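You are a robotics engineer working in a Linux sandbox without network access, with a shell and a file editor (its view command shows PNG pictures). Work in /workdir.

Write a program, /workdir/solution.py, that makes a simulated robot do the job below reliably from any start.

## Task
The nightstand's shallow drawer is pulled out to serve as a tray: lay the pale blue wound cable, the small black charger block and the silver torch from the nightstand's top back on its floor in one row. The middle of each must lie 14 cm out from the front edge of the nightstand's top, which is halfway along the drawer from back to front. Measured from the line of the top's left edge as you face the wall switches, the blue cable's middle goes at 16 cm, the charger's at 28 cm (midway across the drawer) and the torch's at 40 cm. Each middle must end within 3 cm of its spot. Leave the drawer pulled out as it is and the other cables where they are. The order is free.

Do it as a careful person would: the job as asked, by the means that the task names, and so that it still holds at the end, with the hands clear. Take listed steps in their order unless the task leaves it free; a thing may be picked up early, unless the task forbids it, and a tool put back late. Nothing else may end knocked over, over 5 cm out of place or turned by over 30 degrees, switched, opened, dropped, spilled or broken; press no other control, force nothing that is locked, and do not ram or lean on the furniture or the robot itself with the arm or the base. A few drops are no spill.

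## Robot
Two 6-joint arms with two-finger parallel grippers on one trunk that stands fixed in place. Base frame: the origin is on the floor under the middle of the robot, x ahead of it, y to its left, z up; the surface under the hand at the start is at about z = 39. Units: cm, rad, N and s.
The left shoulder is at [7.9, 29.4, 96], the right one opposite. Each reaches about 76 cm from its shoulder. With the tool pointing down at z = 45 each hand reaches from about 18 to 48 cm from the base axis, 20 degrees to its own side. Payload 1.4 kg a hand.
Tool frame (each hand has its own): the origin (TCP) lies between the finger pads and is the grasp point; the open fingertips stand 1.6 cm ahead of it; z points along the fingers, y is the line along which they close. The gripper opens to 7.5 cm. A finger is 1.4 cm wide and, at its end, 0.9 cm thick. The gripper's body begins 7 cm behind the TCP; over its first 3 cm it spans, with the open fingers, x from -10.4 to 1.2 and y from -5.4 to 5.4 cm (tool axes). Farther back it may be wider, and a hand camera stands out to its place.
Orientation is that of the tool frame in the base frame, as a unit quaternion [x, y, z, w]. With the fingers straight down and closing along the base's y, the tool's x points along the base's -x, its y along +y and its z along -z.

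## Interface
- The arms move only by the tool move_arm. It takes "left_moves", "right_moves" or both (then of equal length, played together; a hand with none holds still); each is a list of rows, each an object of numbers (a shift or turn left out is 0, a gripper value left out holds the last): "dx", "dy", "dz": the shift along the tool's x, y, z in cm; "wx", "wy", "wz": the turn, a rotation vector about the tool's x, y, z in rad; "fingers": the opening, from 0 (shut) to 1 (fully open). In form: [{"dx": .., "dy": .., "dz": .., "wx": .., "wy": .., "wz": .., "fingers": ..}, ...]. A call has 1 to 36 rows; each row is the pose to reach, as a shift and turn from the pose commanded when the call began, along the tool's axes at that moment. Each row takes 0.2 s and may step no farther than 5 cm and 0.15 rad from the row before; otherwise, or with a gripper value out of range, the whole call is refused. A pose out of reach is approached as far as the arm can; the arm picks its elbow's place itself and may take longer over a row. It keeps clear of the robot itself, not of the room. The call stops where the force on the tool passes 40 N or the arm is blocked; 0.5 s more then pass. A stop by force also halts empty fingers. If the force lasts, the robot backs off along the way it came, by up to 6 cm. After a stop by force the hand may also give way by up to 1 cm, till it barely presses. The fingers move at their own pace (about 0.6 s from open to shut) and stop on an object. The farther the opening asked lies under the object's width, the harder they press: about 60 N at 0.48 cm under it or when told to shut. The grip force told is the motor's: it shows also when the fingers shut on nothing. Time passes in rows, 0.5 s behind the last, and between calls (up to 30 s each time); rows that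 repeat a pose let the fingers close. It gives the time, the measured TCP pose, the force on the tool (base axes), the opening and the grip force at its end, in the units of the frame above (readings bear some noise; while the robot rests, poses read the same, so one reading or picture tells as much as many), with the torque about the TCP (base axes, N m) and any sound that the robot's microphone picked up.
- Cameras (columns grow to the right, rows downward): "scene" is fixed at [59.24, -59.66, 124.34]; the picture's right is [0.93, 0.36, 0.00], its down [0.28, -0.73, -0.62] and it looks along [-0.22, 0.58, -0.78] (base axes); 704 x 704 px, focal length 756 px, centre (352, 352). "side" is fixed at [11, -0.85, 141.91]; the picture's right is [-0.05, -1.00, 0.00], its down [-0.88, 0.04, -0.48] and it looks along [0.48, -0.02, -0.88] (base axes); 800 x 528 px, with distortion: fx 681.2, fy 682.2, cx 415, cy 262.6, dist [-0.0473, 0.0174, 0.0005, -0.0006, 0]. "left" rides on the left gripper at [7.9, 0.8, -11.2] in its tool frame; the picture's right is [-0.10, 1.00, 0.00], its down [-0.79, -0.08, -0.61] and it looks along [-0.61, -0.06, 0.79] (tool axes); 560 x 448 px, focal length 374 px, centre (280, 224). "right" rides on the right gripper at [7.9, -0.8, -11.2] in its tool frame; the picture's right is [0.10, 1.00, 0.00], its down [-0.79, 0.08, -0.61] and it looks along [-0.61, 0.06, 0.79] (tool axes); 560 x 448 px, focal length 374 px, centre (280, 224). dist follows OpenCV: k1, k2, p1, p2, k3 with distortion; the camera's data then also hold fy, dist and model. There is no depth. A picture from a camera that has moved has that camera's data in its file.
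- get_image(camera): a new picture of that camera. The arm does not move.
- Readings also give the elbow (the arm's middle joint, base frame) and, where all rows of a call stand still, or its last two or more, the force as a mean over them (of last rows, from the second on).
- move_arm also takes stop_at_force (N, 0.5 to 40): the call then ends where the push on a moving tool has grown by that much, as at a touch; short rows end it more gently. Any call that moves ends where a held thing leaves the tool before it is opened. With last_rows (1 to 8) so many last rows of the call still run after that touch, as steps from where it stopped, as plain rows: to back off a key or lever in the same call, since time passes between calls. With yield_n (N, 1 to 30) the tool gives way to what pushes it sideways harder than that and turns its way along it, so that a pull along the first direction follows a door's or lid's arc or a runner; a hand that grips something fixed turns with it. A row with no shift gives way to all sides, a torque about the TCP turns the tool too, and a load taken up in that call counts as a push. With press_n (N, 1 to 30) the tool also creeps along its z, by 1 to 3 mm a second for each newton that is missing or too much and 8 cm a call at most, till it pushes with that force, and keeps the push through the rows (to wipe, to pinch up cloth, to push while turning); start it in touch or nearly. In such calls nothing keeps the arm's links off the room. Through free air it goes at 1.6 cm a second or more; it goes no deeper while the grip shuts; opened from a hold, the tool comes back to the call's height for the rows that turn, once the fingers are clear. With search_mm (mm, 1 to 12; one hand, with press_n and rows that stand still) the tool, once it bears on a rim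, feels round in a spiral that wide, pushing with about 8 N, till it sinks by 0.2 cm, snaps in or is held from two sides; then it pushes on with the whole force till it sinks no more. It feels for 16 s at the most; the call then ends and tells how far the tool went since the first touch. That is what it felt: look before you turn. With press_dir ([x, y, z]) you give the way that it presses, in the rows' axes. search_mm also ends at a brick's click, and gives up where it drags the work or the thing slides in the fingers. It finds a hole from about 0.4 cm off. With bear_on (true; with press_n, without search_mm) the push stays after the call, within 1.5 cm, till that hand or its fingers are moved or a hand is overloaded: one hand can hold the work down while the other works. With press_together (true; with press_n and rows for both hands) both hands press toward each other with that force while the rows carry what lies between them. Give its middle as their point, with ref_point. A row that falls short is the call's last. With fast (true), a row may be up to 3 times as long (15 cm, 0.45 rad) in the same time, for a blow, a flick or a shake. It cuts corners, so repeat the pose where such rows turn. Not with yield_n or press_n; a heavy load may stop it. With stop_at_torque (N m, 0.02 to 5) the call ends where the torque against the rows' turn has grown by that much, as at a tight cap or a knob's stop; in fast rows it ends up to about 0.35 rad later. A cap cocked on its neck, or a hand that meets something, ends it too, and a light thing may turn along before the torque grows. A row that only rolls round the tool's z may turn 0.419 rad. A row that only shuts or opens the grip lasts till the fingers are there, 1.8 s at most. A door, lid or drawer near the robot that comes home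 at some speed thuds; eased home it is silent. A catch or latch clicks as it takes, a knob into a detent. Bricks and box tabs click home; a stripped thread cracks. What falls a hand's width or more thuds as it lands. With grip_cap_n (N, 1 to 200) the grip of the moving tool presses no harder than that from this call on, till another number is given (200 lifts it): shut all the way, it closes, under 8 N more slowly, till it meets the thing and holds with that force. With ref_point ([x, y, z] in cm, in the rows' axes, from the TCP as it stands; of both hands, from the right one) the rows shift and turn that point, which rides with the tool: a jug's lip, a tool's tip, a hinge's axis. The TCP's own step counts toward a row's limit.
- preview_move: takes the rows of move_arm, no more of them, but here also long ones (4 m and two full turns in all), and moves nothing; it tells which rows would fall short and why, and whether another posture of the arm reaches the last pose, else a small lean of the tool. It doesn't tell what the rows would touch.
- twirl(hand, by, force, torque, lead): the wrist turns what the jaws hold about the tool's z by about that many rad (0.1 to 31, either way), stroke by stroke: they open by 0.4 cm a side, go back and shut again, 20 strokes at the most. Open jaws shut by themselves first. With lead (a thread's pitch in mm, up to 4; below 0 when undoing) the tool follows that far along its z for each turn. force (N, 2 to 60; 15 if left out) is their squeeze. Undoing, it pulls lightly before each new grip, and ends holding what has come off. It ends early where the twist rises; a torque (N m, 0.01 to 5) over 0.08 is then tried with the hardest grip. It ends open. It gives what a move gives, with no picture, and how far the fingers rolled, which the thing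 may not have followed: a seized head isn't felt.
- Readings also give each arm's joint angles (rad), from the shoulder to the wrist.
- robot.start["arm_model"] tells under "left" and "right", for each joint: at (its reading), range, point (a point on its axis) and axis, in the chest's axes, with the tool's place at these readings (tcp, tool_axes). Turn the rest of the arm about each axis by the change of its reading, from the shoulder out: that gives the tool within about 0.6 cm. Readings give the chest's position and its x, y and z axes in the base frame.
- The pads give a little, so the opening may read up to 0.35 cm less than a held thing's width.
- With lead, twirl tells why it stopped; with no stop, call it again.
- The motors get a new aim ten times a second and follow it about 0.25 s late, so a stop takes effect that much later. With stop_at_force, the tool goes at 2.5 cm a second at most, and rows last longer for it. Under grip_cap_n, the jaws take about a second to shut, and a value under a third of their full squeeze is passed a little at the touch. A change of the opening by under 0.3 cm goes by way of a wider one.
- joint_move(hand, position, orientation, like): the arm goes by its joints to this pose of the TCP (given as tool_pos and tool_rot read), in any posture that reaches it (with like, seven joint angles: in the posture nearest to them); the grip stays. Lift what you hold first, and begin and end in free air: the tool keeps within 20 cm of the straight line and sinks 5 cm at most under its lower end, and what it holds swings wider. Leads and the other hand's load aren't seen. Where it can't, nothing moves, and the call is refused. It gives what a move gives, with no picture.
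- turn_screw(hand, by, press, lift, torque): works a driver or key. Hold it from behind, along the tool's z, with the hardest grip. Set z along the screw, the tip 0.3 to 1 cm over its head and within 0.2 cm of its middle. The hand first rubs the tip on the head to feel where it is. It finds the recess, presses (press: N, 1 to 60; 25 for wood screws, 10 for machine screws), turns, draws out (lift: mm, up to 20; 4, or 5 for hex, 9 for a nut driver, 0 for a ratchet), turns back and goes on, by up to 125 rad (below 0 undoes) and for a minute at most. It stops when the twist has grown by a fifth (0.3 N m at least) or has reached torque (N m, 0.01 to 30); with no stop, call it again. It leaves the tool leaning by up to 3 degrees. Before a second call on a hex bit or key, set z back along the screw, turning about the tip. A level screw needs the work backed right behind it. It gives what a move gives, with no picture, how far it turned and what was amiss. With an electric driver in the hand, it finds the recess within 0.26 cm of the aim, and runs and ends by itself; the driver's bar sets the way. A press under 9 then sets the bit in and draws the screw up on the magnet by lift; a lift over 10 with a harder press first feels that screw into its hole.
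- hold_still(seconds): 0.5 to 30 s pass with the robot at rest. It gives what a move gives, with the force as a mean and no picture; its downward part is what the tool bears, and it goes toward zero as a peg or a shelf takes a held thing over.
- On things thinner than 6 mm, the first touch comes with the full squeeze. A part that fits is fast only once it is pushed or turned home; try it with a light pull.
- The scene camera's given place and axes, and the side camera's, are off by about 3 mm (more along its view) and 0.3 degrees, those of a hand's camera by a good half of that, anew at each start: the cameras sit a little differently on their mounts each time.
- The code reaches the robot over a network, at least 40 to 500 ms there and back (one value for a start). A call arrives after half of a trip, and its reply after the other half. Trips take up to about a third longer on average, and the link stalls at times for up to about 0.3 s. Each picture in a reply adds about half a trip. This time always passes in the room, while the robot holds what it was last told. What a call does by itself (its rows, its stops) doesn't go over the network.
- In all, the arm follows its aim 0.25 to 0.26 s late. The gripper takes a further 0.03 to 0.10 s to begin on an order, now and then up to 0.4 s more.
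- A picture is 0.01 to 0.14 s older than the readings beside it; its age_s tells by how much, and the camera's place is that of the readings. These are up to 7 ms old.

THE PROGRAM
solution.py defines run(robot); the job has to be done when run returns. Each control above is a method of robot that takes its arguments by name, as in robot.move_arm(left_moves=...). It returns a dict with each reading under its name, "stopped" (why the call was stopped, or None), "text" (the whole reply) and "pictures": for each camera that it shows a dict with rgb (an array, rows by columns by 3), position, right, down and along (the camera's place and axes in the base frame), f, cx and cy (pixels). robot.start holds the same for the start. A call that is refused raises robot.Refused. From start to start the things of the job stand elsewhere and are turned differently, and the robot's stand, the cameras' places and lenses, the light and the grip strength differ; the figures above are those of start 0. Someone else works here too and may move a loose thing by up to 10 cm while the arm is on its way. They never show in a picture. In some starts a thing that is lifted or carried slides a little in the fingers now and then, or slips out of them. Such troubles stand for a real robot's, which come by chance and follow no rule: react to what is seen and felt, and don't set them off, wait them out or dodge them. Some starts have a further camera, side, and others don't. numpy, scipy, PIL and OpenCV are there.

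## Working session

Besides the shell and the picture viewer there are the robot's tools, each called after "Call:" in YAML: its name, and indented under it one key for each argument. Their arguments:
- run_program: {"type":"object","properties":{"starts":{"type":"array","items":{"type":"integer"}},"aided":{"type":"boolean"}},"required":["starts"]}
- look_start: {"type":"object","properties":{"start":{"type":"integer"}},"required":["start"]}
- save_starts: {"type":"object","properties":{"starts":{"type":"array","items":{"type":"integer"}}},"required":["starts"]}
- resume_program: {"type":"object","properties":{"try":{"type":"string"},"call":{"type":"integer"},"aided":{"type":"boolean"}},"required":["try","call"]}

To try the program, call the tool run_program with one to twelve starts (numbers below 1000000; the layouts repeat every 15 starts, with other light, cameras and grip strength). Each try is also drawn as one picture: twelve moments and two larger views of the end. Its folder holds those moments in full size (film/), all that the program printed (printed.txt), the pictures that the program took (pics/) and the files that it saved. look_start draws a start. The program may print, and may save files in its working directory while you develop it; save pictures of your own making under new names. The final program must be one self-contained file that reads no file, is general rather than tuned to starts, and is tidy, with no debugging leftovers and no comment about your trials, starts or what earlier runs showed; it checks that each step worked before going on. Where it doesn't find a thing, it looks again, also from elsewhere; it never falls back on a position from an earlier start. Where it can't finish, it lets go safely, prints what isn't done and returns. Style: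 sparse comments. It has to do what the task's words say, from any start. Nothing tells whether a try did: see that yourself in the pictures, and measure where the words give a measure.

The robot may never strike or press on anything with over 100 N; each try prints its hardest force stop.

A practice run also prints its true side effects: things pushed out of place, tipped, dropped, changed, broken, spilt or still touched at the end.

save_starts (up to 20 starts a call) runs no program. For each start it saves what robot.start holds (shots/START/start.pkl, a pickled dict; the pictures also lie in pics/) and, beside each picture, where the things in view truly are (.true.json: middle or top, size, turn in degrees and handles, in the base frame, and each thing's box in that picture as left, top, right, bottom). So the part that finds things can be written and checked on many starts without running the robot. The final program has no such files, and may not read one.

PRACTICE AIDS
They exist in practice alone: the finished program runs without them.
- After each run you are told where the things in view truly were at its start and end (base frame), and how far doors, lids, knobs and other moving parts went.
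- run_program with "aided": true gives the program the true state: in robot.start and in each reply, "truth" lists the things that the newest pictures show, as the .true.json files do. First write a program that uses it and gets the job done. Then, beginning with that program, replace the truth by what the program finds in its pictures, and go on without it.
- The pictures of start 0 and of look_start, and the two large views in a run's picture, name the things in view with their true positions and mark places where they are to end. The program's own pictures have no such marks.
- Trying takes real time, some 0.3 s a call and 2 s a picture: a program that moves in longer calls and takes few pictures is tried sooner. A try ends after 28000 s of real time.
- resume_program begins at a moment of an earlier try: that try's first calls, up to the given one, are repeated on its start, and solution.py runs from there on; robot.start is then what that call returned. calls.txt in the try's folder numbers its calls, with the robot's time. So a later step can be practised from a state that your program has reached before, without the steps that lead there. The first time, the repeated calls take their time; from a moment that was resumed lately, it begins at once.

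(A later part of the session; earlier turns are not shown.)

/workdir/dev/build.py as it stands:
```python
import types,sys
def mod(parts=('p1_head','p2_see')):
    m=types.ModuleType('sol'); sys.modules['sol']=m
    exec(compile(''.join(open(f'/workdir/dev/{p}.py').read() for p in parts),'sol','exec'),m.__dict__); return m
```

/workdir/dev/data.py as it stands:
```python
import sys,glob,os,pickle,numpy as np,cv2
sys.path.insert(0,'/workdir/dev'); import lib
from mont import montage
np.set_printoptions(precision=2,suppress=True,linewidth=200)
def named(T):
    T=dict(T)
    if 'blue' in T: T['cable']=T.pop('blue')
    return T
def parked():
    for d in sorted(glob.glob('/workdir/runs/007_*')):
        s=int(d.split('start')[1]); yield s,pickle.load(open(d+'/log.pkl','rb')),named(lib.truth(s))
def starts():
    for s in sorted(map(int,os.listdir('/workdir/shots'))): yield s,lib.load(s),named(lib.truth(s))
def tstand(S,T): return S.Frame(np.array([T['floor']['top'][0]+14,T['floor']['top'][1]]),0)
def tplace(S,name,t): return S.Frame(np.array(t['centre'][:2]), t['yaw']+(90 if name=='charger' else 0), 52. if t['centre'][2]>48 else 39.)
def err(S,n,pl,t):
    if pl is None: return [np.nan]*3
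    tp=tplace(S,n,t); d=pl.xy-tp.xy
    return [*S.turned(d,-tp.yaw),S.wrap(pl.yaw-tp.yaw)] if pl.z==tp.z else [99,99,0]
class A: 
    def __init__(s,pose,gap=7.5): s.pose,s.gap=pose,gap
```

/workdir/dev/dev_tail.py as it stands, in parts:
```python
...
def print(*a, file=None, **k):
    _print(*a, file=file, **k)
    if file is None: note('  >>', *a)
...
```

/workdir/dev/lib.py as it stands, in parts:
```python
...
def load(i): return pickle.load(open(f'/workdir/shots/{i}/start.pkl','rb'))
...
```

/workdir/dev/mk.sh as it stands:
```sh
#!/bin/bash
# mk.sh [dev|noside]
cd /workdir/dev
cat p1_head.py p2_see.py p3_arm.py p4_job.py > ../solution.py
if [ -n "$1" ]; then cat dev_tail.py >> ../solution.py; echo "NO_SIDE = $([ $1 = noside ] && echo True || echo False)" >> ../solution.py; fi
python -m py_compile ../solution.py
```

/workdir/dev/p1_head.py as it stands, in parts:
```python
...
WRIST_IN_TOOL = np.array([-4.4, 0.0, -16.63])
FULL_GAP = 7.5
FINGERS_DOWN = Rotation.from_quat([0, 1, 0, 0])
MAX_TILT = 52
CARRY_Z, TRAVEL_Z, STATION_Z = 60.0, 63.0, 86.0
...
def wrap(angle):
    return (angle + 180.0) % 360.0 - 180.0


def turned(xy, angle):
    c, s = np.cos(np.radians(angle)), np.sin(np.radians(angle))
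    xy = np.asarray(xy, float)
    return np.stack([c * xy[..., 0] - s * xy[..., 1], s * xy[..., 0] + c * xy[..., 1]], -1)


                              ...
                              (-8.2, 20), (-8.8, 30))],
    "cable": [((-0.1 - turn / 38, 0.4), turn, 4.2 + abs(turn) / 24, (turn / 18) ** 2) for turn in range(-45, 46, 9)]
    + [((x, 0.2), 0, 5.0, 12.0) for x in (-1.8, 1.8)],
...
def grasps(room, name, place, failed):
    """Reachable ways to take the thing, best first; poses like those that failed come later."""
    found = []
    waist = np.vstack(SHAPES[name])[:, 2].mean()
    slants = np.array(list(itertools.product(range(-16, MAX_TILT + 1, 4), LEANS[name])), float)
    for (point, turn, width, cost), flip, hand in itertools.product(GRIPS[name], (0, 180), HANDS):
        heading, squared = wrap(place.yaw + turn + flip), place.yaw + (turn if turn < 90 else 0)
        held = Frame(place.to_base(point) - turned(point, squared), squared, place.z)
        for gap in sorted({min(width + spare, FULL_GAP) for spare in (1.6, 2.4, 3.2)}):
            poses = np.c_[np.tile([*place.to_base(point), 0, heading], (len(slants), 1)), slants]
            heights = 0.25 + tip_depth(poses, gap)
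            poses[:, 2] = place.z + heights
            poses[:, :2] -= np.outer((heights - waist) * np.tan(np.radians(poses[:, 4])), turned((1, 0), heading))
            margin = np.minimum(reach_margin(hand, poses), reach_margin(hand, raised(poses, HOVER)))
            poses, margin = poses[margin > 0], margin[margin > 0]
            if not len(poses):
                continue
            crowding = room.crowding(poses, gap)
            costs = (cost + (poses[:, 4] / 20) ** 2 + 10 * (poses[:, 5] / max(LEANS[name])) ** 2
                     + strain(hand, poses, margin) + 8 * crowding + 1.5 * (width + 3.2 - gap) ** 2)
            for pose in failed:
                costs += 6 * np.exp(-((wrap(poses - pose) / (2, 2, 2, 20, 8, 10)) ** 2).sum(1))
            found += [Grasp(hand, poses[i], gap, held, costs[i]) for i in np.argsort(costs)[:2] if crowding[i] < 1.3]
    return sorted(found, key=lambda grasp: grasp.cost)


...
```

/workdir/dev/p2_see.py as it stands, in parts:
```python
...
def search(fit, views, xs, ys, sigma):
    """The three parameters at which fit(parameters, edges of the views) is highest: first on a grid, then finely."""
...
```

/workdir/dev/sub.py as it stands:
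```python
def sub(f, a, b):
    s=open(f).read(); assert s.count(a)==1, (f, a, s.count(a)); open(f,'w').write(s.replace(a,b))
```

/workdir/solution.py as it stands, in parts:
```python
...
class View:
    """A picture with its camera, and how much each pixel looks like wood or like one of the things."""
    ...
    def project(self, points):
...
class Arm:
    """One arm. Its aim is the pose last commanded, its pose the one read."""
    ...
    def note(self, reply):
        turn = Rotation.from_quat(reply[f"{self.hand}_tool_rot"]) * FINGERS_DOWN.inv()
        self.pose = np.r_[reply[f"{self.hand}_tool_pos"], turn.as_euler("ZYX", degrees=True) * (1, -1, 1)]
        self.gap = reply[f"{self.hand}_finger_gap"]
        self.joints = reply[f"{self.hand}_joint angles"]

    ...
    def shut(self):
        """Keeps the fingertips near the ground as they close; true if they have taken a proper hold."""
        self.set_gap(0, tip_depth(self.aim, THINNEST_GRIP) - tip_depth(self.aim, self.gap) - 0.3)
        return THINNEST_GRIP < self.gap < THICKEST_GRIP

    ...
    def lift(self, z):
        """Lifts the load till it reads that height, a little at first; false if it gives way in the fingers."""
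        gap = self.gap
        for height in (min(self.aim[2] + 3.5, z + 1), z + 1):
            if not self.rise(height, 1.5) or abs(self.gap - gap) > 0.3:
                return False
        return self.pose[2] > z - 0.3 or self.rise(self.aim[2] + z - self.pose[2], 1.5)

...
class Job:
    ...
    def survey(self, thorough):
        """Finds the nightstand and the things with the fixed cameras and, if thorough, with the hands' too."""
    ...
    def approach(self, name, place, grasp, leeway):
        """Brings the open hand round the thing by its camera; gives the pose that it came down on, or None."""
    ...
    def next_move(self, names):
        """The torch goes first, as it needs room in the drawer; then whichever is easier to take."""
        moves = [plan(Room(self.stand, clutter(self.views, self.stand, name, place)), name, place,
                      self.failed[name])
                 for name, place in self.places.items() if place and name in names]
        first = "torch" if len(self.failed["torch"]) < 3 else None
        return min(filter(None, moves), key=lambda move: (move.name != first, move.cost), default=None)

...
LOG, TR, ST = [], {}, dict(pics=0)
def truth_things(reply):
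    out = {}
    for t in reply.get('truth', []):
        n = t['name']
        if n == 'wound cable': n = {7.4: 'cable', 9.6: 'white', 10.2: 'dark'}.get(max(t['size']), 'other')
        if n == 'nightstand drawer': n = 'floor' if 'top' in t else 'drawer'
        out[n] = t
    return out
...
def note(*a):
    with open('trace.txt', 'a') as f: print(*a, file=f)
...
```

```bash
cd /workdir/dev; cat > cab.py <<'E'
import glob,re
for f in sorted(glob.glob('/workdir/runs/0[12]*/trace.txt')):
    run=f.split('/')[3]
    if int(run[:3])<15: continue
    t=open(f).read()
    for blk in t.split('survey')[1:]:
        m=re.findall(r"plan (\w+) \('(\w)', array\(\[(.*?)\]\), (?:np.float64\()?([\d.]+)",blk)
        g=re.search(r'gap ([\d.]+)',blk); 
        if not g: continue
        import pickle
        s=re.findall(r'#(\d+) sight (.*)',blk)
        L=pickle.load(open(f.replace('trace.txt','log.pkl'),'rb')) if 'L' not in dir() or last!=run else L; last=run
        e=L[int(s[-1][0])-1]
        if e['name']!='cable': continue
        p=[x for x in m if x[0]=='cable'][0]; pose=[float(x) for x in p[2].split(',')]
        tr=e['truth'].get('cable')
        touch=re.search(r'touch (\S+)',blk).group(1); car=re.findall(r'carry ([\d.]+)',blk)
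        print(run,s[-1][0],p[1],'turn %4.0f'%((pose[3]-tr['yaw']+180)%360-180),'tilt',pose[4],pose[5],'open',p[3],'touch',touch,'gap',g.group(1),car[:1],car[-1:],'FAIL' if 'no firm' in blk else '', re.sub(r'array|[(),]','',s[-1][1]).split('vs')[0])
E
python cab.py
```

```text
015_start21 12 l turn -179 tilt 28.0 0.0 open 7.4 touch 0.22 gap 2.61 [] []  [ 0.1 -0.2] 0 np.float640.1 
015_start24 20 l turn  175 tilt 24.0 0.0 open 7.4 touch -0.12 gap 2.43 [] []  [0. 0.] 1 np.float640.0 
015_start25 12 l turn   -0 tilt 20.0 0.0 open 7.4 touch -0.69 gap 2.58 [] []  [0.5 0. ] -2 np.float64-0.6 
015_start26 23 l turn  159 tilt 28.0 0.0 open 7.5 touch 0.14 gap 2.57 [] []  [-0.  0.] 0 np.float64-0.2 
015_start27 24 l turn  -31 tilt 36.0 0.0 open 7.5 touch 0.3 gap 1.25 [] []  [-0.1  0.1] -1 np.float640.1 
015_start27 28 l turn  -12 tilt 32.0 0.0 open 7.5 touch 0.28 gap 2.51 [] []  [-0.2 -0. ] 2 np.float640.2 
016_start22 19 l turn -179 tilt 28.0 0.0 open 7.4 touch -0.5 gap 2.51 ['2.51'] ['2.51']  [ 0.4 -0.1] -2 np.float64-0.6 
016_start23 16 l turn  173 tilt 8.0 0.0 open 7.4 touch -0.33 gap 2.55 ['2.55'] ['2.55']  [0.1 0.2] 0 np.float64-0.7 
016_start28 12 l turn  178 tilt 20.0 0.0 open 7.4 touch -0.31 gap 2.56 ['2.46'] ['2.46']  [0.3 0. ] 1 np.float64-0.2 
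016_start42 20 l turn  -29 tilt 24.0 -4.0 open 7.5 touch 0.03 gap 1.76 [] []  [-0.1 -0. ] -2 np.float640.2 
016_start42 24 l turn  -21 tilt 36.0 0.0 open 7.5 touch 0.34 gap 2.52 ['2.52'] ['2.54']  [-0.2  0. ] 0 np.float640.2 
016_start44 20 l turn   31 tilt 28.0 4.0 open 7.5 touch 0.15 gap 2.72 ['2.7'] ['2.7']  [-0.2 -0.1] -1 np.float640.5 
016_start59 28 l turn   34 tilt 28.0 4.0 open 7.5 touch 0.49 gap 2.6 ['2.6'] ['2.6']  [ 0. -0.] 0 np.float640.3 
019_start30 21 l turn   10 tilt 24.0 0.0 open 7.5 touch 0.01 gap 1.84 [] [] FAIL [ 0.2 -0.1] 0 np.float640.1 
019_start30 35 l turn   16 tilt 24.0 0.0 open 7.5 touch 0.11 gap 2.63 ['2.62'] ['2.59']  [ 0.1 -0.1] 1 np.float640.2 
019_start32 21 l turn  175 tilt 12.0 0.0 open 7.4 touch -0.13 gap 2.58 ['2.58'] ['2.58']  [-0.   0.2] 0 np.float640.0 
019_start35 90 l turn    4 tilt 8.0 0.0 open 6.6 touch 0.24 gap 1.58 [] [] FAIL [-0.   0.3] 0 np.float640.1 
019_start36 27 l turn  176 tilt 28.0 0.0 open 7.4 touch 0.18 gap 2.57 ['2.56'] ['2.56']  [-0.3 -0.1] -1 np.float640.2 
019_start57 42 l turn  -34 tilt 36.0 0.0 open 7.5 touch 0.3 gap 1.63 [] [] FAIL [-0.2  0. ] -1 np.float640.2 
019_start57 49 l turn   -2 tilt 28.0 0.0 open 7.4 touch 0.2 gap 2.45 ['1.78'] ['1.77'] FAIL [-0.  0.] 0 np.float640.3 
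019_start57 56 l turn   -3 tilt 40.0 0.0 open 7.4 touch 0.37 gap 2.57 ['2.56'] ['2.56']  [-0.7  0. ] 4 np.float640.5 
019_start74 48 l turn   45 tilt 32.0 0.0 open 7.5 touch 1.27 gap 2.66 ['2.66'] ['2.66']  [-0.2 -0.1] 0 np.float640.3 
019_start74 55 l turn   -3 tilt 20.0 0.0 open 7.4 touch 0.31 gap 3.48 ['3.46'] ['3.46']  [-0.4  0. ] 3 np.float640.1 
022_start3000 19 l turn   17 tilt 24.0 0.0 open 7.5 touch 0.06 gap 2.62 ['2.62'] ['2.56']  [ 0.1 -0.1] 1 np.float640.1 
022_start3001 16 l turn   -4 tilt 4.0 0.0 open 7.4 touch -0.56 gap 2.69 ['2.69'] ['2.66']  [-0.2 -0.2] 0 np.float640.1 
022_start3002 12 l turn  179 tilt 8.0 0.0 open 7.4 touch -0.2 gap 2.45 ['2.45'] ['2.44']  [-0.  0.] 0 np.float640.1 
022_start3003 12 l turn   -0 tilt 4.0 0.0 open 7.4 touch -0.2 gap 2.7 ['2.69'] ['2.69']  [0. 0.] 0 np.float640.1 
022_start3004 16 l turn -165 tilt 20.0 4.0 open 7.5 touch -0.29 gap 2.96 ['2.96'] ['2.96']  [0.2 0. ] 0 np.float64-0.2 
022_start3005 12 l turn    7 tilt 12.0 0.0 open 7.5 touch 0.21 gap 1.97 ['0.0'] ['0.0'] FAIL [-0.1  0.1] 0 np.float640.1 
022_start3005 16 l turn   15 tilt 12.0 0.0 open 7.5 touch 0.32 gap 3.08 ['3.07'] ['3.07']  [-0.4  0.1] 2 np.float640.2 
022_start3006 15 l turn  178 tilt 28.0 0.0 open 7.4 touch 0.25 gap 2.54 ['2.54'] ['2.54']  [-0.1 -0.2] -1 np.float640.1 
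022_start3007 12 l turn  176 tilt 28.0 0.0 open 7.4 touch -0.49 gap 2.59 ['2.53'] ['2.52']  [0.2 0.1] 0 np.float64-0.5 
```

```bash
cd /workdir/dev; cat show2.py; python show2.py 019_start30:21 019_start35:90 019_start57:49 022_start3005:12 019_start57:42 016_start42:20 022_start3003:12 022_start3000:19 015_start25:12
```

```text
from data import *
import build; S=build.mod()
class A: pass
ims=[]
for spec in sys.argv[1:]:
    run,k=spec.split(':'); k=int(k); e=pickle.load(open(f'/workdir/runs/{run}/log.pkl','rb'))[k-1]
    a=A(); a.pose=e['poses'][e['cam']]; a.gap=e['gaps'][e['cam']]; v=S.View(e['pic'],a)
    im=lib.gam(e['pic']['rgb'],.7).copy(); lk=np.dstack([v.looks[e['name']]*200*v.free+40*(1-v.free)]*3).astype(np.uint8)
    pl=S.sight(v,e['name'],S.Frame(*e['expect']))
    for I in (im,lk):
        if pl:
            cs,_=cv2.findContours(v.silhouette([pl.to_base(p) for p in S.SHAPES[e['name']]]),cv2.RETR_LIST,cv2.CHAIN_APPROX_NONE); cv2.drawContours(I,cs,-1,(0,255,0),1)
    cv2.putText(im,spec[-10:],(155,400),0,.7,(255,255,0),2); ims.append(np.vstack([im[:,150:450],lk[:,150:450]]))
lib.save('/tmp/a.png',np.hstack(ims))
```

View /tmp/a.png

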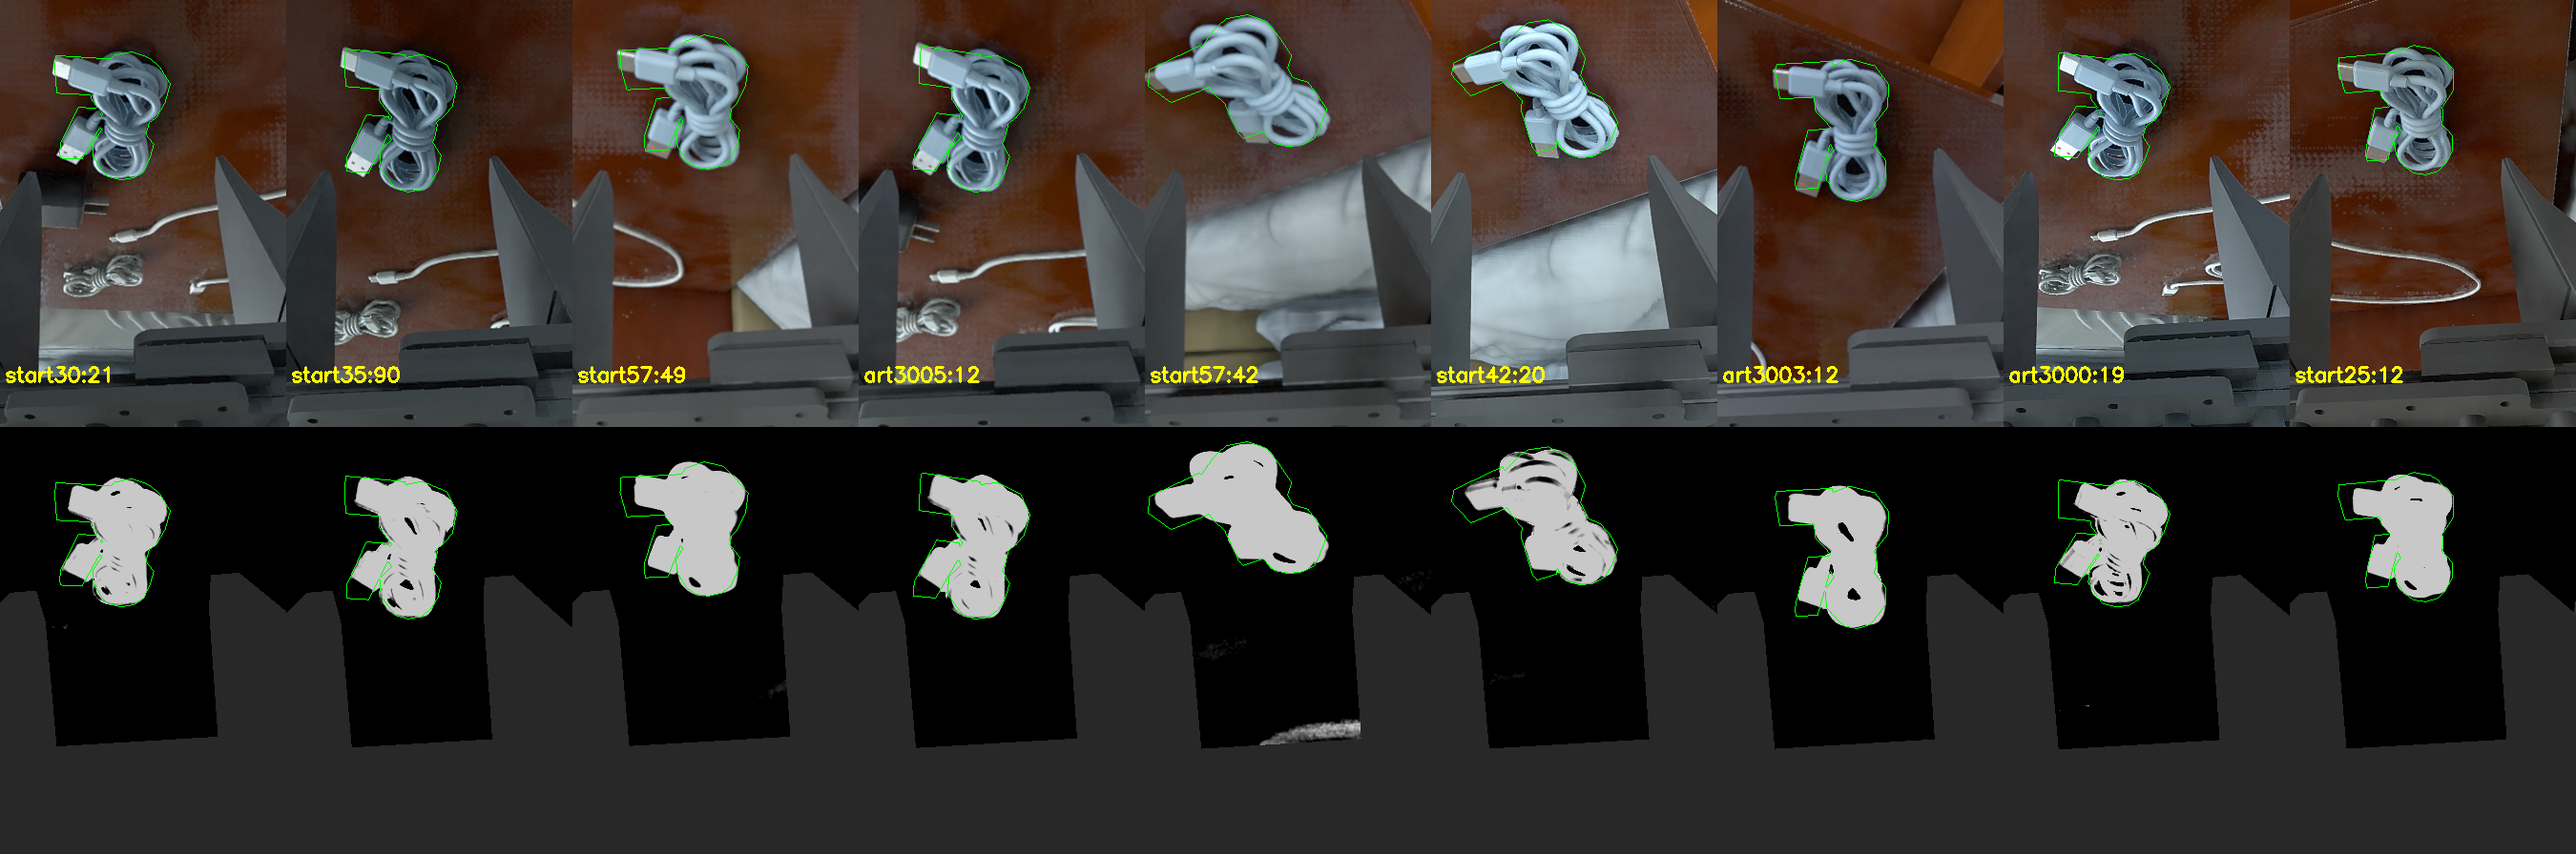

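```bash
cd /workdir/dev; python - <<'E'
from sub import sub
sub('p1_head.py', '''    "cable": [((-0.1 - turn / 38, 0.4),''', '''    "cable": [((-0.5 - turn / 38, 0.4),''')
sub('p1_head.py', '''            poses[:, :2] -= np.outer((heights - waist) * np.tan(np.radians(poses[:, 4])), turned((1, 0), heading))
''', '''            ahead = PAD_AHEAD + (heights - waist) * np.tan(np.radians(poses[:, 4]))
            poses[:, :2] -= np.outer(ahead, turned((1, 0), heading))
''')
sub('p1_head.py', '''FULL_GAP = 7.5
''', '''FULL_GAP = 7.5
PAD_AHEAD = 0.4  # the wedge-shaped fingers bear this far ahead of the TCP
''')
E
cat > exp3_tail.py <<'E'

# experiment: only the cable, first grip
def run(robot):
    robot.start['pictures'] = dict.fromkeys(['scene', 'side'])
    job = Job(robot)
    try:
        job.survey(False)
        move = job.next_move(['cable'])
        arm = job.arms[move.grasp.hand]
        pose = job.approach('cable', job.places['cable'], move.grasp, 5)
        ok = arm.shut(); g = arm.gap
        ok = ok and arm.lift(CARRY_Z)
        print('RESULT turn', round(wrap(pose[3] - job.places['cable'].yaw)), 'tilt', pose[4], g, arm.gap, ok)
    finally: pickle.dump(LOG, open('log.pkl', 'wb'))
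E
./mk.sh dev; cat exp3_tail.py >> ../solution.py; python tplan.py 2>&1 | tail -50 | cut -c1-200
```

```text
0 [47. -5.] tor r h0 t28 l0 sq0 g6.6 c2+9 m3.0 y50 off[1. 6.] | tor r h50 t0 l0 sq0 g6.6 c0+4 m3.4 y30 | cha r h10 t36 l0 sq10 g7.3 c5+1 m2.4 y60 | cab l h-68 t20 l0 sq18 g7.5 c3+2 m3.1 y52
1 [47.  0.] tor r h0 t28 l0 sq0 g6.6 c2+9 m3.2 y50 off[1. 6.] | tor r h50 t0 l0 sq0 g6.6 c0+4 m3.0 y30 | cha l h0 t16 l0 sq0 g6.8 c1+0 m2.8 y-40 | cab l h13 t4 l0 sq0 g7.4 c0+0 m3.3 y13
2 [47.   5.1] tor r h0 t36 l0 sq0 g6.6 c3+9 m2.4 y60 off[0. 8.] | tor r h60 t8 l0 sq0 g6.6 c0+5 m3.3 y30 | cha l h0 t12 l0 sq0 g6.8 c0+0 m3.2 y-40 | cab l h45 t8 l0 sq0 g7.4 c1+1 m3.7 y-165
3 [47.  0.] tor r h0 t44 l7 sq0 g6.6 c7+10 m1.4 y50 off[1. 8.] | tor r h50 t4 l0 sq0 g6.6 c0+4 m3.5 y30 | cha l h0 t16 l0 sq0 g6.8 c1+0 m2.8 y-40 | cab l h28 t4 l0 sq0 g7.4 c0+0 m3.3 y8
4 [52.  0.] tor r h0 t36 l0 sq0 g6.6 c3+9 m2.5 y60 off[0. 8.] | tor r h60 t8 l0 sq0 g6.6 c0+5 m3.1 y30 | cha l h0 t28 l0 sq0 g6.8 c2+1 m2.5 y-50 | cab l h-59 t20 l4 sq18 g7.5 c5+1 m3.0 y-149
5 [47.  5.] tor r h0 t36 l0 sq0 g6.6 c3+9 m2.4 y60 off[0. 8.] | tor r h60 t8 l0 sq0 g6.6 c0+5 m3.3 y30 | cha l h0 t24 l0 sq0 g6.0 c3+1 m3.4 y-50 | cab l h-78 t12 l0 sq0 g7.4 c1+0 m3.8 y-38
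6 [52. -5.] tor r h0 t40 l0 sq0 g6.6 c4+9 m2.1 y60 off[0. 8.] | tor r h60 t4 l0 sq0 g6.6 c0+4 m3.2 y30 | cha l h0 t36 l0 sq0 g6.8 c3+1 m1.5 y-60 | cab l h-14 t28 l0 sq0 g7.4 c2+2 m1.7 y-134
7 [52.  0.] tor r h0 t40 l0 sq0 g6.6 c4+9 m2.1 y60 off[0. 8.] | tor r h60 t8 l0 sq0 g6.6 c0+5 m3.1 y30 | cha l h0 t28 l0 sq0 g6.0 c3+1 m2.5 y-50 | cab l h-52 t28 l0 sq0 g7.4 c2+2 m2.8 y-132
8 [47.  5.] tor r h0 t36 l0 sq0 g6.6 c3+9 m2.4 y60 off[0. 8.] | tor r h60 t8 l0 sq0 g6.6 c0+5 m3.3 y30 | cha l h0 t12 l0 sq0 g6.8 c0+0 m3.2 y-40 | cab l h-55 t8 l0 sq0 g7.4 c0+0 m3.7 y125
9 [52.  5.] tor r h0 t32 l0 sq0 g6.6 c3+9 m2.5 y60 off[0. 8.] | tor r h60 t16 l0 sq0 g6.6 c2+10 m2.9 y40 | cha l h0 t24 l0 sq0 g6.8 c1+1 m3.0 y-50 | cab l h-41 t24 l0 sq9 g7.5 c2+1 m3.5 y-141
10 [52.  0.] tor r h0 t44 l7 sq0 g6.6 c7+9 m1.7 y50 off[1. 8.] | tor r h50 t8 l0 sq0 g6.6 c0+5 m3.1 y30 | cha l h0 t28 l0 sq0 g6.8 c2+1 m2.5 y-50 | cab l h-10 t20 l0 sq0 g7.4 c1+1 m3.1 y50
11 [47. -5.] tor r h0 t20 l0 sq0 g6.6 c2+8 m3.6 y50 off[0. 4.] | tor r h50 t0 l0 sq0 g6.6 c0+4 m3.4 y30 | cha l h0 t24 l0 sq0 g6.0 c3+1 m2.3 y-50 | cab l h41 t24 l0 sq-18 g7.5 c4+1 m3.1 y-139
12 [52.  5.] tor r h0 t44 l0 sq0 g6.6 c5+9 m1.4 y60 off[-1.  8.] | tor r h60 t16 l0 sq0 g6.6 c2+10 m2.9 y40 | cha l h0 t24 l0 sq0 g6.8 c1+1 m3.0 y-50 | cab l h-68 t20 l4 sq27 g7.5 c9+1 m3.7 y142
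13 [52. -5.] tor r h0 t44 l0 sq0 g6.6 c5+9 m1.6 y60 off[0. 8.] | tor r h60 t4 l0 sq0 g6.6 c0+4 m3.2 y30 | cha l h0 t36 l0 sq0 g6.8 c3+1 m1.5 y-60 | cab l h0 t20 l0 sq0 g7.4 c1+1 m2.2 y-140
14 [57.  0.] tor r h0 t40 l0 sq0 g6.6 c4+9 m1.8 y60 off[0. 8.] | tor r h60 t16 l0 sq0 g6.6 c1+14 m2.3 y50 off[0. 4.] | tor r h50 t12 l0 sq0 g6.6 c0+8 m2.2 y40 | cha l h0 t40 l0 sq0 g6.0 c6+2 m1.2 y-60
```

Call:
run_program:
  starts: [3005,42,27,30,35,57]
  aided: true

```text
start 3005: the program ran to its end; ended at 44 s after 26 calls; force stops 0; side effects: hank is still touched; picture: runs/023_start3005/film.png
truly, at the start (base frame, cm): charger middle [51.7, 12.0, 53.1], turned -90.0 degrees; nightstand drawer top [33.0, 5.0, 39.0], turned -90.0 degrees; torch middle [65.4, -19.4, 54.2], turned 0.0 degrees; wound cable middle [53.7, 20.5, 52.9], turned -78.0 degrees; wound cable middle [55.4, -2.1, 53.4], turned -139.0 degrees; small plug middle [56.8, 5.4, 52.3], turned 123.0 degrees; nightstand drawer middle [35.0, 5.0, 41.9], slid to 30.0 (shut 0.0, open 30.0); wide plug middle [68.3, -8.2, 52.4], turned -171.0 degrees; telephone line middle [61.9, -42.9, 54.4]; wound cable middle [41.8, -12.9, 40.1], turned -90.0 degrees; handset middle [31.4, -52.7, 60.6], turned -90.0 degrees
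truly, at the end (base frame, cm): charger middle [51.7, 12.0, 53.1], turned -90.0 degrees; nightstand drawer top [33.0, 5.0, 39.0], turned -90.0 degrees; torch middle [65.4, -19.4, 54.2], turned 0.0 degrees; wound cable middle [52.9, 20.3, 58.1], turned -78.0 degrees; small plug middle [56.8, 5.4, 52.3], turned 123.0 degrees; wound cable middle [55.4, -2.1, 53.4], turned -139.0 degrees; charging cable middle [75.0, 7.9, 52.3]; handset cord middle [7.2, -58.3, 55.9]; nightstand drawer middle [35.0, 5.0, 41.9], slid to 30.0 (shut 0.0, open 30.0); wide plug middle [68.3, -8.2, 52.4], turned -171.0 degrees; hash key middle [27.3, -62.8, 58.5], slid to -0.0 (shut 0.0, open 0.2); zero key middle [27.3, -60.6, 58.5], slid to -0.0 (shut 0.0, open 0.2); star key middle [27.3, -58.4, 58.5], slid to -0.0 (shut 0.0, open 0.2); do not disturb switch middle [89.1, 17.3, 78.8], turned to -4.5 degrees (shut -4.0, open 4.0); nine key middle [29.7, -62.8, 58.5], slid to -0.0 (shut 0.0, open 0.2); eight key middle [29.7, -60.6, 58.5], slid to -0.0 (shut 0.0, open 0.2)
truly, parts that move: nightstand drawer slides from 0 (shut) to 300 (open) mm: 300 at the start, 300 to 300 on the way, 300 at the end; one key slides from 0 (shut) to 2 (open) mm: -0 at the start, -0 to -0 on the way, -0 at the end; four key slides from 0 (shut) to 2 (open) mm: -0 at the start, -0 to -0 on the way, -0 at the end; seven key slides from 0 (shut) to 2 (open) mm: -0 at the start, -0 to -0 on the way, -0 at the end; star key slides from 0 (shut) to 2 (open) mm: -0 at the start, -0 to -0 on the way, -0 at the end; two key slides from 0 (shut) to 2 (open) mm: -0 at the start, -0 to -0 on the way, -0 at the end; five key slides from 0 (shut) to 2 (open) mm: -0 at the start, -0 to -0 on the way, -0 at the end; eight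 key slides from 0 (shut) to 2 (open) mm: -0 at the start, -0 to -0 on the way, -0 at the end
RESULT turn 0 tilt 12.0 2.89 2.82 True

start 42: the program ran to its end; ended at 43 s after 29 calls; force stops 0; side effects: hank is still touched; picture: runs/023_start42/film.png
truly, at the start (base frame, cm): charger middle [56.7, 12.0, 53.1], turned -90.0 degrees; nightstand drawer top [38.0, 5.1, 39.0], turned -90.0 degrees; torch middle [67.6, -17.1, 54.2], turned 0.0 degrees; wound cable middle [58.6, 22.3, 52.9], turned 85.0 degrees; wound cable middle [60.4, -2.1, 53.4], turned -139.0 degrees; small plug middle [61.8, 5.4, 52.3], turned 123.0 degrees; nightstand drawer middle [40.0, 5.1, 41.9], slid to 30.0 (shut 0.0, open 30.0); wound cable middle [46.8, -12.9, 40.1], turned -90.0 degrees; wide plug middle [73.3, -8.2, 52.4], turned -171.0 degrees
truly, at the end (base frame, cm): charger middle [56.7, 12.0, 53.1], turned -90.0 degrees; nightstand drawer top [38.0, 5.1, 39.0], turned -90.0 degrees; torch middle [67.6, -17.1, 54.2], turned 0.0 degrees; wound cable middle [58.1, 23.3, 58.7], turned 100.0 degrees; small plug middle [61.8, 5.4, 52.3], turned 123.0 degrees; wound cable middle [60.4, -2.1, 53.4], turned -139.0 degrees; charging cable middle [80.0, 8.0, 52.3]; nightstand drawer middle [40.0, 5.1, 41.9], slid to 30.0 (shut 0.0, open 30.0); handset cord middle [12.2, -58.3, 55.9]; wide plug middle [73.3, -8.2, 52.4], turned -171.0 degrees; wound cable middle [46.8, -12.9, 40.1], turned -90.0 degrees; do not disturb switch middle [94.1, 17.3, 78.8], turned to -4.5 degrees (shut -4.0, open 4.0); please clean switch middle [94.1, 14.2, 78.8], turned to -4.5 degrees (shut -4.0, open 4.0); hall light switch middle [94.1, 8.6, 78.7], turned to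 4.5 degrees (shut -4.0, open 4.0); room light switch middle [94.1, 5.6, 78.7], turned to 4.5 degrees (shut -4.0, open 4.0)
truly, parts that move: nightstand drawer slides from 0 (shut) to 300 (open) mm: 300 at the start, 300 to 300 on the way, 300 at the end; do not disturb switch turns from -4 (shut) to 4 (open) degrees: -4.5 at the start, -4.5 to -4.5 on the way, -4.5 at the end; please clean switch turns from -4 (shut) to 4 (open) degrees: -4.5 at the start, -4.5 to -4.5 on the way, -4.5 at the end; hall light switch turns from -4 (shut) to 4 (open) degrees: 4.5 at the start, 4.5 to 4.5 on the way, 4.5 at the end; room light switch turns from -4 (shut) to 4 (open) degrees: 4.5 at the start, 4.5 to 4.5 on the way, 4.5 at the end
RESULT turn -153 tilt 20.0 2.81 2.81 True

start 27: the program ran to its end; ended at 38 s after 24 calls; force stops 0; side effects: hank is still touched; picture: runs/023_start27/film.png
truly, at the start (base frame, cm): charger middle [56.7, 12.0, 53.1], turned -90.0 degrees; nightstand drawer top [38.0, 5.1, 39.0], turned -90.0 degrees; torch middle [67.6, -17.1, 54.2], turned 0.0 degrees; wound cable middle [58.6, 22.3, 52.9], turned 85.0 degrees; wound cable middle [60.4, -2.1, 53.4], turned -139.0 degrees; small plug middle [61.8, 5.4, 52.3], turned 123.0 degrees; wound cable middle [46.8, -12.9, 40.1], turned -90.0 degrees; nightstand drawer middle [40.0, 5.1, 41.9], slid to 30.0 (shut 0.0, open 30.0)
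truly, at the end (base frame, cm): charger middle [56.7, 12.0, 53.1], turned -90.0 degrees; nightstand drawer top [38.0, 5.1, 39.0], turned -90.0 degrees; torch middle [67.6, -17.1, 54.2], turned 0.0 degrees; wound cable middle [60.2, 22.5, 53.3], turned 63.0 degrees; small plug middle [61.8, 5.4, 52.3], turned 123.0 degrees; wound cable middle [60.4, -2.1, 53.4], turned -139.0 degrees; charging cable middle [80.0, 8.0, 52.3]; nightstand drawer middle [40.0, 5.1, 41.9], slid to 30.0 (shut 0.0, open 30.0); handset cord middle [12.2, -58.3, 55.9]; wide plug middle [73.3, -8.2, 52.4], turned -171.0 degrees; wound cable middle [46.8, -12.9, 40.1], turned -90.0 degrees; hash key middle [32.3, -62.8, 58.5], slid to -0.0 (shut 0.0, open 0.2); zero key middle [32.3, -60.6, 58.5], slid to -0.0 (shut 0.0, open 0.2); star key middle [32.3, -58.4, 58.5], slid to -0.0 (shut 0.0, open 0.2); nine key middle [34.7, -62.8, 58.5], slid to -0.0 (shut 0.0, open 0.2); eight key middle [34.7, -60.6, 58.5], slid to -0.0 (shut 0.0, open 0.2)
truly, parts that move: nightstand drawer slides from 0 (shut) to 300 (open) mm: 300 at the start, 300 to 300 on the way, 300 at the end; four key slides from 0 (shut) to 2 (open) mm: -0 at the start, -0 to -0 on the way, -0 at the end; one key slides from 0 (shut) to 2 (open) mm: -0 at the start, -0 to -0 on the way, -0 at the end; seven key slides from 0 (shut) to 2 (open) mm: -0 at the start, -0 to -0 on the way, -0 at the end; star key slides from 0 (shut) to 2 (open) mm: -0 at the start, -0 to -0 on the way, -0 at the end; five key slides from 0 (shut) to 2 (open) mm: -0 at the start, -0 to -0 on the way, -0 at the end; two key slides from 0 (shut) to 2 (open) mm: -0 at the start, -0 to -0 on the way, -0 at the end; eight key slides from 0 (shut) to 2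 (open) mm: -0 at the start, -0 to -0 on the way, -0 at the end
RESULT turn -27 tilt 36.0 1.89 1.89 False

start 30: the program ran to its end; ended at 45 s after 27 calls; force stops 0; side effects: hank is still touched; picture: runs/023_start30/film.png
truly, at the start (base frame, cm): charger middle [51.7, 2.0, 53.1], turned -90.0 degrees; nightstand drawer top [33.0, -5.0, 39.0], turned -90.0 degrees; torch middle [64.0, -24.7, 54.2], turned 0.0 degrees; wound cable middle [53.5, 9.7, 52.9], turned -86.0 degrees; small plug middle [56.8, -4.6, 52.3], turned 123.0 degrees; wound cable middle [55.4, -12.1, 53.4], turned -139.0 degrees; nightstand drawer middle [35.0, -5.0, 41.9], slid to 30.0 (shut 0.0, open 30.0); wound cable middle [41.8, -22.9, 40.1], turned -90.0 degrees
truly, at the end (base frame, cm): charger middle [51.7, 2.0, 53.1], turned -90.0 degrees; nightstand drawer top [33.0, -5.0, 39.0], turned -90.0 degrees; torch middle [64.0, -24.7, 54.2], turned 0.0 degrees; wound cable middle [52.6, 9.5, 58.9], turned -77.0 degrees; small plug middle [56.8, -4.6, 52.3], turned 123.0 degrees; wound cable middle [55.4, -12.1, 53.4], turned -139.0 degrees; charging cable middle [75.0, -2.1, 52.3]; nightstand drawer middle [35.0, -5.0, 41.9], slid to 30.0 (shut 0.0, open 30.0); handset cord middle [7.2, -68.3, 55.9]; wide plug middle [68.3, -18.2, 52.4], turned -171.0 degrees; star key middle [27.3, -68.4, 58.5], slid to -0.0 (shut 0.0, open 0.2); zero key middle [27.3, -70.6, 58.5], slid to -0.0 (shut 0.0, open 0.2); hash key middle [27.3, -72.8, 58.5], slid to -0.0 (shut 0.0, open 0.2); handset middle [31.4, -62.7, 60.6], turned -90.0 degrees; seven key middle [29.7, -68.4, 58.5], slid to -0.0 (shut 0.0, open 0.2); do not disturb switch middle [89.1, 7.3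, 78.8], turned to -4.5 degrees (shut -4.0, open 4.0)
truly, parts that move: nightstand drawer slides from 0 (shut) to 300 (open) mm: 300 at the start, 300 to 300 on the way, 300 at the end; star key slides from 0 (shut) to 2 (open) mm: -0 at the start, -0 to -0 on the way, -0 at the end; zero key slides from 0 (shut) to 2 (open) mm: -0 at the start, -0 to -0 on the way, -0 at the end; hash key slides from 0 (shut) to 2 (open) mm: -0 at the start, -0 to -0 on the way, -0 at the end; seven key slides from 0 (shut) to 2 (open) mm: -0 at the start, -0 to -0 on the way, -0 at the end; eight key slides from 0 (shut) to 2 (open) mm: -0 at the start, -0 to -0 on the way, -0 at the end; nine key slides from 0 (shut) to 2 (open) mm: -0 at the start, -0 to -0 on the way, -0 at the end; four key slides from 0 (shut) to 2 (open) mm: -0 at the start, -0 to -0 on the way, -0 at the end
RESULT turn 18 tilt 20.0 3.0 3.0 True

start 35: the program ran to its end; ended at 39 s after 24 calls; force stops 0; side effects: none; picture: runs/023_start35/film.png
truly, at the start (base frame, cm): charger middle [51.7, 12.0, 53.1], turned -90.0 degrees; nightstand drawer top [33.0, 5.1, 39.0], turned -90.0 degrees; torch middle [65.4, -19.4, 54.2], turned 0.0 degrees; wound cable middle [53.7, 20.6, 52.9], turned -78.0 degrees; wound cable middle [55.4, -2.1, 53.4], turned -139.0 degrees; small plug middle [56.8, 5.4, 52.3], turned 123.0 degrees; wound cable middle [41.8, -12.9, 40.1], turned -90.0 degrees; nightstand drawer middle [35.0, 5.1, 41.9], slid to 30.0 (shut 0.0, open 30.0); wide plug middle [68.3, -8.2, 52.4], turned -171.0 degrees; nightstand drawer ring middle [15.8, 5.1, 43.5], turned to 0.0 degrees (shut 0.0, open 100.0)
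truly, at the end (base frame, cm): charger middle [51.7, 12.0, 53.1], turned -90.0 degrees; nightstand drawer top [33.0, 5.1, 39.0], turned -90.0 degrees; torch middle [65.4, -19.4, 54.2], turned 0.0 degrees; wound cable middle [53.5, 21.1, 52.9], turned -72.0 degrees; small plug middle [56.8, 5.4, 52.3], turned 123.0 degrees; wound cable middle [55.4, -2.1, 53.4], turned -139.0 degrees; charging cable middle [75.0, 8.0, 52.3]; nightstand drawer middle [35.0, 5.1, 41.9], slid to 30.0 (shut 0.0, open 30.0); handset cord middle [7.2, -58.3, 55.9]; wide plug middle [68.3, -8.2, 52.4], turned -171.0 degrees; hash key middle [27.3, -62.8, 58.5], slid to -0.0 (shut 0.0, open 0.2); zero key middle [27.3, -60.6, 58.5], slid to -0.0 (shut 0.0, open 0.2); star key middle [27.3, -58.4, 58.5], slid to -0.0 (shut 0.0, open 0.2); wound cable middle [41.8, -12.9, 40.1], turned -90.0 degrees; nine key middle [29.7, -62.8, 58.5], slid to -0.0 (shut 0.0, open 0.2); eight key middle [29.7, -60.6, 58.5], slid to -0.0 (shut 0.0, open 0.2)
truly, parts that move: nightstand drawer slides from 0 (shut) to 300 (open) mm: 300 at the start, 300 to 300 on the way, 300 at the end; nightstand drawer ring turns from 0 (shut) to 100 (open) degrees: 0 at the start, 0 to 0 on the way, 0 at the end; one key slides from 0 (shut) to 2 (open) mm: -0 at the start, -0 to -0 on the way, -0 at the end; four key slides from 0 (shut) to 2 (open) mm: -0 at the start, -0 to -0 on the way, -0 at the end; seven key slides from 0 (shut) to 2 (open) mm: -0 at the start, -0 to -0 on the way, -0 at the end; star key slides from 0 (shut) to 2 (open) mm: -0 at the start, -0 to -0 on the way, -0 at the end; two key slides from 0 (shut) to 2 (open) mm: -0 at the start, -0 to -0 on the way, -0 at the end; five key slides from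 0 (shut) to 2 (open) mm: -0 at the start, -0 to -0 on the way, -0 at the end
The left arm was stopped: stopped in row 5 (left hand): the held thing left the tool; the commanded pose is now the measured one
RESULT turn 0 tilt 12.0 1.47 1.47 False

start 57: the program ran to its end; ended at 44 s after 29 calls; force stops 0; side effects: hank is still touched; picture: runs/023_start57/film.png
truly, at the start (base frame, cm): charger middle [56.7, 12.0, 53.1], turned -90.0 degrees; nightstand drawer top [38.0, 5.1, 39.0], turned -90.0 degrees; torch middle [67.6, -17.1, 54.2], turned 0.0 degrees; wound cable middle [58.6, 22.3, 52.9], turned 85.0 degrees; wound cable middle [60.4, -2.1, 53.4], turned -139.0 degrees; small plug middle [61.8, 5.4, 52.3], turned 123.0 degrees; wound cable middle [46.8, -12.9, 40.1], turned -90.0 degrees; nightstand drawer middle [40.0, 5.1, 41.9], slid to 30.0 (shut 0.0, open 30.0)
truly, at the end (base frame, cm): charger middle [56.7, 12.0, 53.1], turned -90.0 degrees; nightstand drawer top [38.0, 5.1, 39.0], turned -90.0 degrees; torch middle [67.6, -17.1, 54.2], turned 0.0 degrees; wound cable middle [57.3, 23.5, 58.7], turned 125.0 degrees; small plug middle [61.8, 5.4, 52.3], turned 123.0 degrees; wound cable middle [60.4, -2.1, 53.4], turned -139.0 degrees; charging cable middle [80.0, 8.0, 52.3]; nightstand drawer middle [40.0, 5.1, 41.9], slid to 30.0 (shut 0.0, open 30.0); handset cord middle [12.2, -58.3, 55.9]; wide plug middle [73.3, -8.2, 52.4], turned -171.0 degrees; wound cable middle [46.8, -12.9, 40.1], turned -90.0 degrees; star key middle [32.3, -58.4, 58.5], slid to -0.0 (shut 0.0, open 0.2); room light switch middle [94.1, 5.6, 78.7], turned to 4.5 degrees (shut -4.0, open 4.0); eight key middle [34.7, -60.6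, 58.5], slid to -0.0 (shut 0.0, open 0.2); seven key middle [34.7, -58.4, 58.5], slid to -0.0 (shut 0.0, open 0.2)
truly, parts that move: nightstand drawer slides from 0 (shut) to 300 (open) mm: 300 at the start, 300 to 300 on the way, 300 at the end; four key slides from 0 (shut) to 2 (open) mm: -0 at the start, -0 to -0 on the way, -0 at the end; one key slides from 0 (shut) to 2 (open) mm: -0 at the start, -0 to -0 on the way, -0 at the end; seven key slides from 0 (shut) to 2 (open) mm: -0 at the start, -0 to -0 on the way, -0 at the end; star key slides from 0 (shut) to 2 (open) mm: -0 at the start, -0 to -0 on the way, -0 at the end; five key slides from 0 (shut) to 2 (open) mm: -0 at the start, -0 to -0 on the way, -0 at the end; two key slides from 0 (shut) to 2 (open) mm: -0 at the start, -0 to -0 on the way, -0 at the end; eight key slides from 0 (shut) to 2 (open) mm: -0 at the start, -0 to -0 on the way, -0 at the end
RESULT turn -153 tilt 20.0 2.9 2.84 True
```

```bash
cd /workdir/dev; tail -8 ../runs/023_start35/calls.txt | cut -c1-200; cat ../runs/023_start35/trace.txt | tail -5; cat > exp4_tail.py <<'E'

def run(robot):
    arm = Arm(robot, 'left'); arm.aim = arm.pose.copy()
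    ims = []
    def pic():
        r = robot.get_image(camera='left'); t = truth_things(r).get('cable'); print(round(arm.gap, 2), arm.pose, t and (t['centre'], t['yaw']))
        s = robot.get_image(camera='scene')['pictures']['scene']; u, v = View(s).project(arm.pose[:3]).astype(int)
        c = cv2.resize(s['rgb'][max(v-60,0):v+60, max(u-60,0):u+60], (300, 300), interpolation=cv2.INTER_CUBIC)
        ims.append(np.vstack([r['pictures']['left']['rgb'][40:340, 150:450], c]))
    pic()
    for g in (4.5, 3.5, 2.8, 2.2, 0):
        r = robot.move_arm(left_moves=[dict(fingers=g / 7.5)] * 3); arm.note(r); pic()
    cv2.imwrite('close.png', (255 * (np.hstack(ims)[..., ::-1] / 255) ** .7).astype(np.uint8))
E
./mk.sh dev; cat exp4_tail.py >> ../solution.py
```

```text
17 29.8 s move_arm
18 30.8 s move_arm
19 32.0 s move_arm
20 33.1 s move_arm
21 34.1 s move_arm
22 35.2 s move_arm
23 36.2 s move_arm
24 39.0 s move_arm
  #4 sight (array([-0.2,  0.1]), -1, np.float64(0.1)) vs truth (array([1.1, 1.2]), -10)
  touch 0.21 [ 0.1  0.   0.3  0.1 -0.3  0.4]
  >> The left arm was stopped: stopped in row 5 (left hand): the held thing left the tool; the commanded pose is now the measured one
  gap 1.47 [0. 0. 0. 0. 0. 0.]
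  >> RESULT turn 0 tilt 12.0 1.47 1.47 False
```

Call:
resume_program:
  try: "023_start35"
  call: 23
  aided: true

```text
start 35: the program ran to its end; ended at 45 s after 17 calls; force stops 0; side effects: hank is still touched; picture: runs/024_start35/film.png
truly, at the start (base frame, cm): charger middle [51.7, 12.0, 53.1], turned -90.0 degrees; nightstand drawer top [33.0, 5.1, 39.0], turned -90.0 degrees; torch middle [65.4, -19.4, 54.2], turned 0.0 degrees; wound cable middle [53.7, 20.6, 52.9], turned -78.0 degrees; wound cable middle [55.4, -2.1, 53.4], turned -139.0 degrees; small plug middle [56.8, 5.4, 52.3], turned 123.0 degrees; wound cable middle [41.8, -12.9, 40.1], turned -90.0 degrees; nightstand drawer middle [35.0, 5.1, 41.9], slid to 30.0 (shut 0.0, open 30.0); wide plug middle [68.3, -8.2, 52.4], turned -171.0 degrees; nightstand drawer ring middle [15.8, 5.1, 43.5], turned to 0.0 degrees (shut 0.0, open 100.0)
truly, at the end (base frame, cm): charger middle [51.7, 12.0, 53.1], turned -90.0 degrees; nightstand drawer top [33.0, 5.1, 39.0], turned -90.0 degrees; torch middle [65.4, -19.4, 54.2], turned 0.0 degrees; wound cable middle [53.4, 20.9, 53.1], turned -70.0 degrees; small plug middle [56.8, 5.4, 52.3], turned 123.0 degrees; wound cable middle [55.4, -2.1, 53.4], turned -139.0 degrees; charging cable middle [75.0, 8.0, 52.3]; nightstand drawer middle [35.0, 5.1, 41.9], slid to 30.0 (shut 0.0, open 30.0); handset cord middle [7.2, -58.3, 55.9]; wide plug middle [68.3, -8.2, 52.4], turned -171.0 degrees; hash key middle [27.3, -62.8, 58.5], slid to -0.0 (shut 0.0, open 0.2); zero key middle [27.3, -60.6, 58.5], slid to -0.0 (shut 0.0, open 0.2); star key middle [27.3, -58.4, 58.5], slid to -0.0 (shut 0.0, open 0.2);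 wound cable middle [41.8, -12.9, 40.1], turned -90.0 degrees; nine key middle [29.7, -62.8, 58.5], slid to -0.0 (shut 0.0, open 0.2); eight key middle [29.7, -60.6, 58.5], slid to -0.0 (shut 0.0, open 0.2)
truly, parts that move: nightstand drawer slides from 0 (shut) to 300 (open) mm: 300 at the start, 300 to 300 on the way, 300 at the end; nightstand drawer ring turns from 0 (shut) to 100 (open) degrees: 0 at the start, 0 to 0 on the way, 0 at the end; one key slides from 0 (shut) to 2 (open) mm: -0 at the start, -0 to -0 on the way, -0 at the end; four key slides from 0 (shut) to 2 (open) mm: -0 at the start, -0 to -0 on the way, -0 at the end; seven key slides from 0 (shut) to 2 (open) mm: -0 at the start, -0 to -0 on the way, -0 at the end; star key slides from 0 (shut) to 2 (open) mm: -0 at the start, -0 to -0 on the way, -0 at the end; two key slides from 0 (shut) to 2 (open) mm: -0 at the start, -0 to -0 on the way, -0 at the end; five key slides from 0 (shut) to 2 (open) mm: -0 at the start, -0 to -0 on the way, -0 at the end
7.49 [ 55.6  20.8  54.3 -80.1  12.1   0.9] ([53.7, 20.6, 52.9], -78.0)
4.48 [ 55.4  20.8  54.4 -79.8  12.1   0.4] ([53.7, 20.6, 52.9], -78.0)
3.46 [ 55.5  20.8  54.5 -79.8  12.    0.3] ([53.4, 20.4, 52.9], -72.0)
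2.69 [ 55.5  20.7  54.5 -80.1  12.    0.3] ([53.4, 20.6, 53.0], -73.0)
2.28 [ 55.6  20.7  54.6 -80.   12.2   0.7] ([53.4, 20.9, 52.9], -66.0)
1.86 [ 55.7  20.6  55.1 -80.   12.3   0.6] ([53.4, 20.9, 53.1], -70.0)
```

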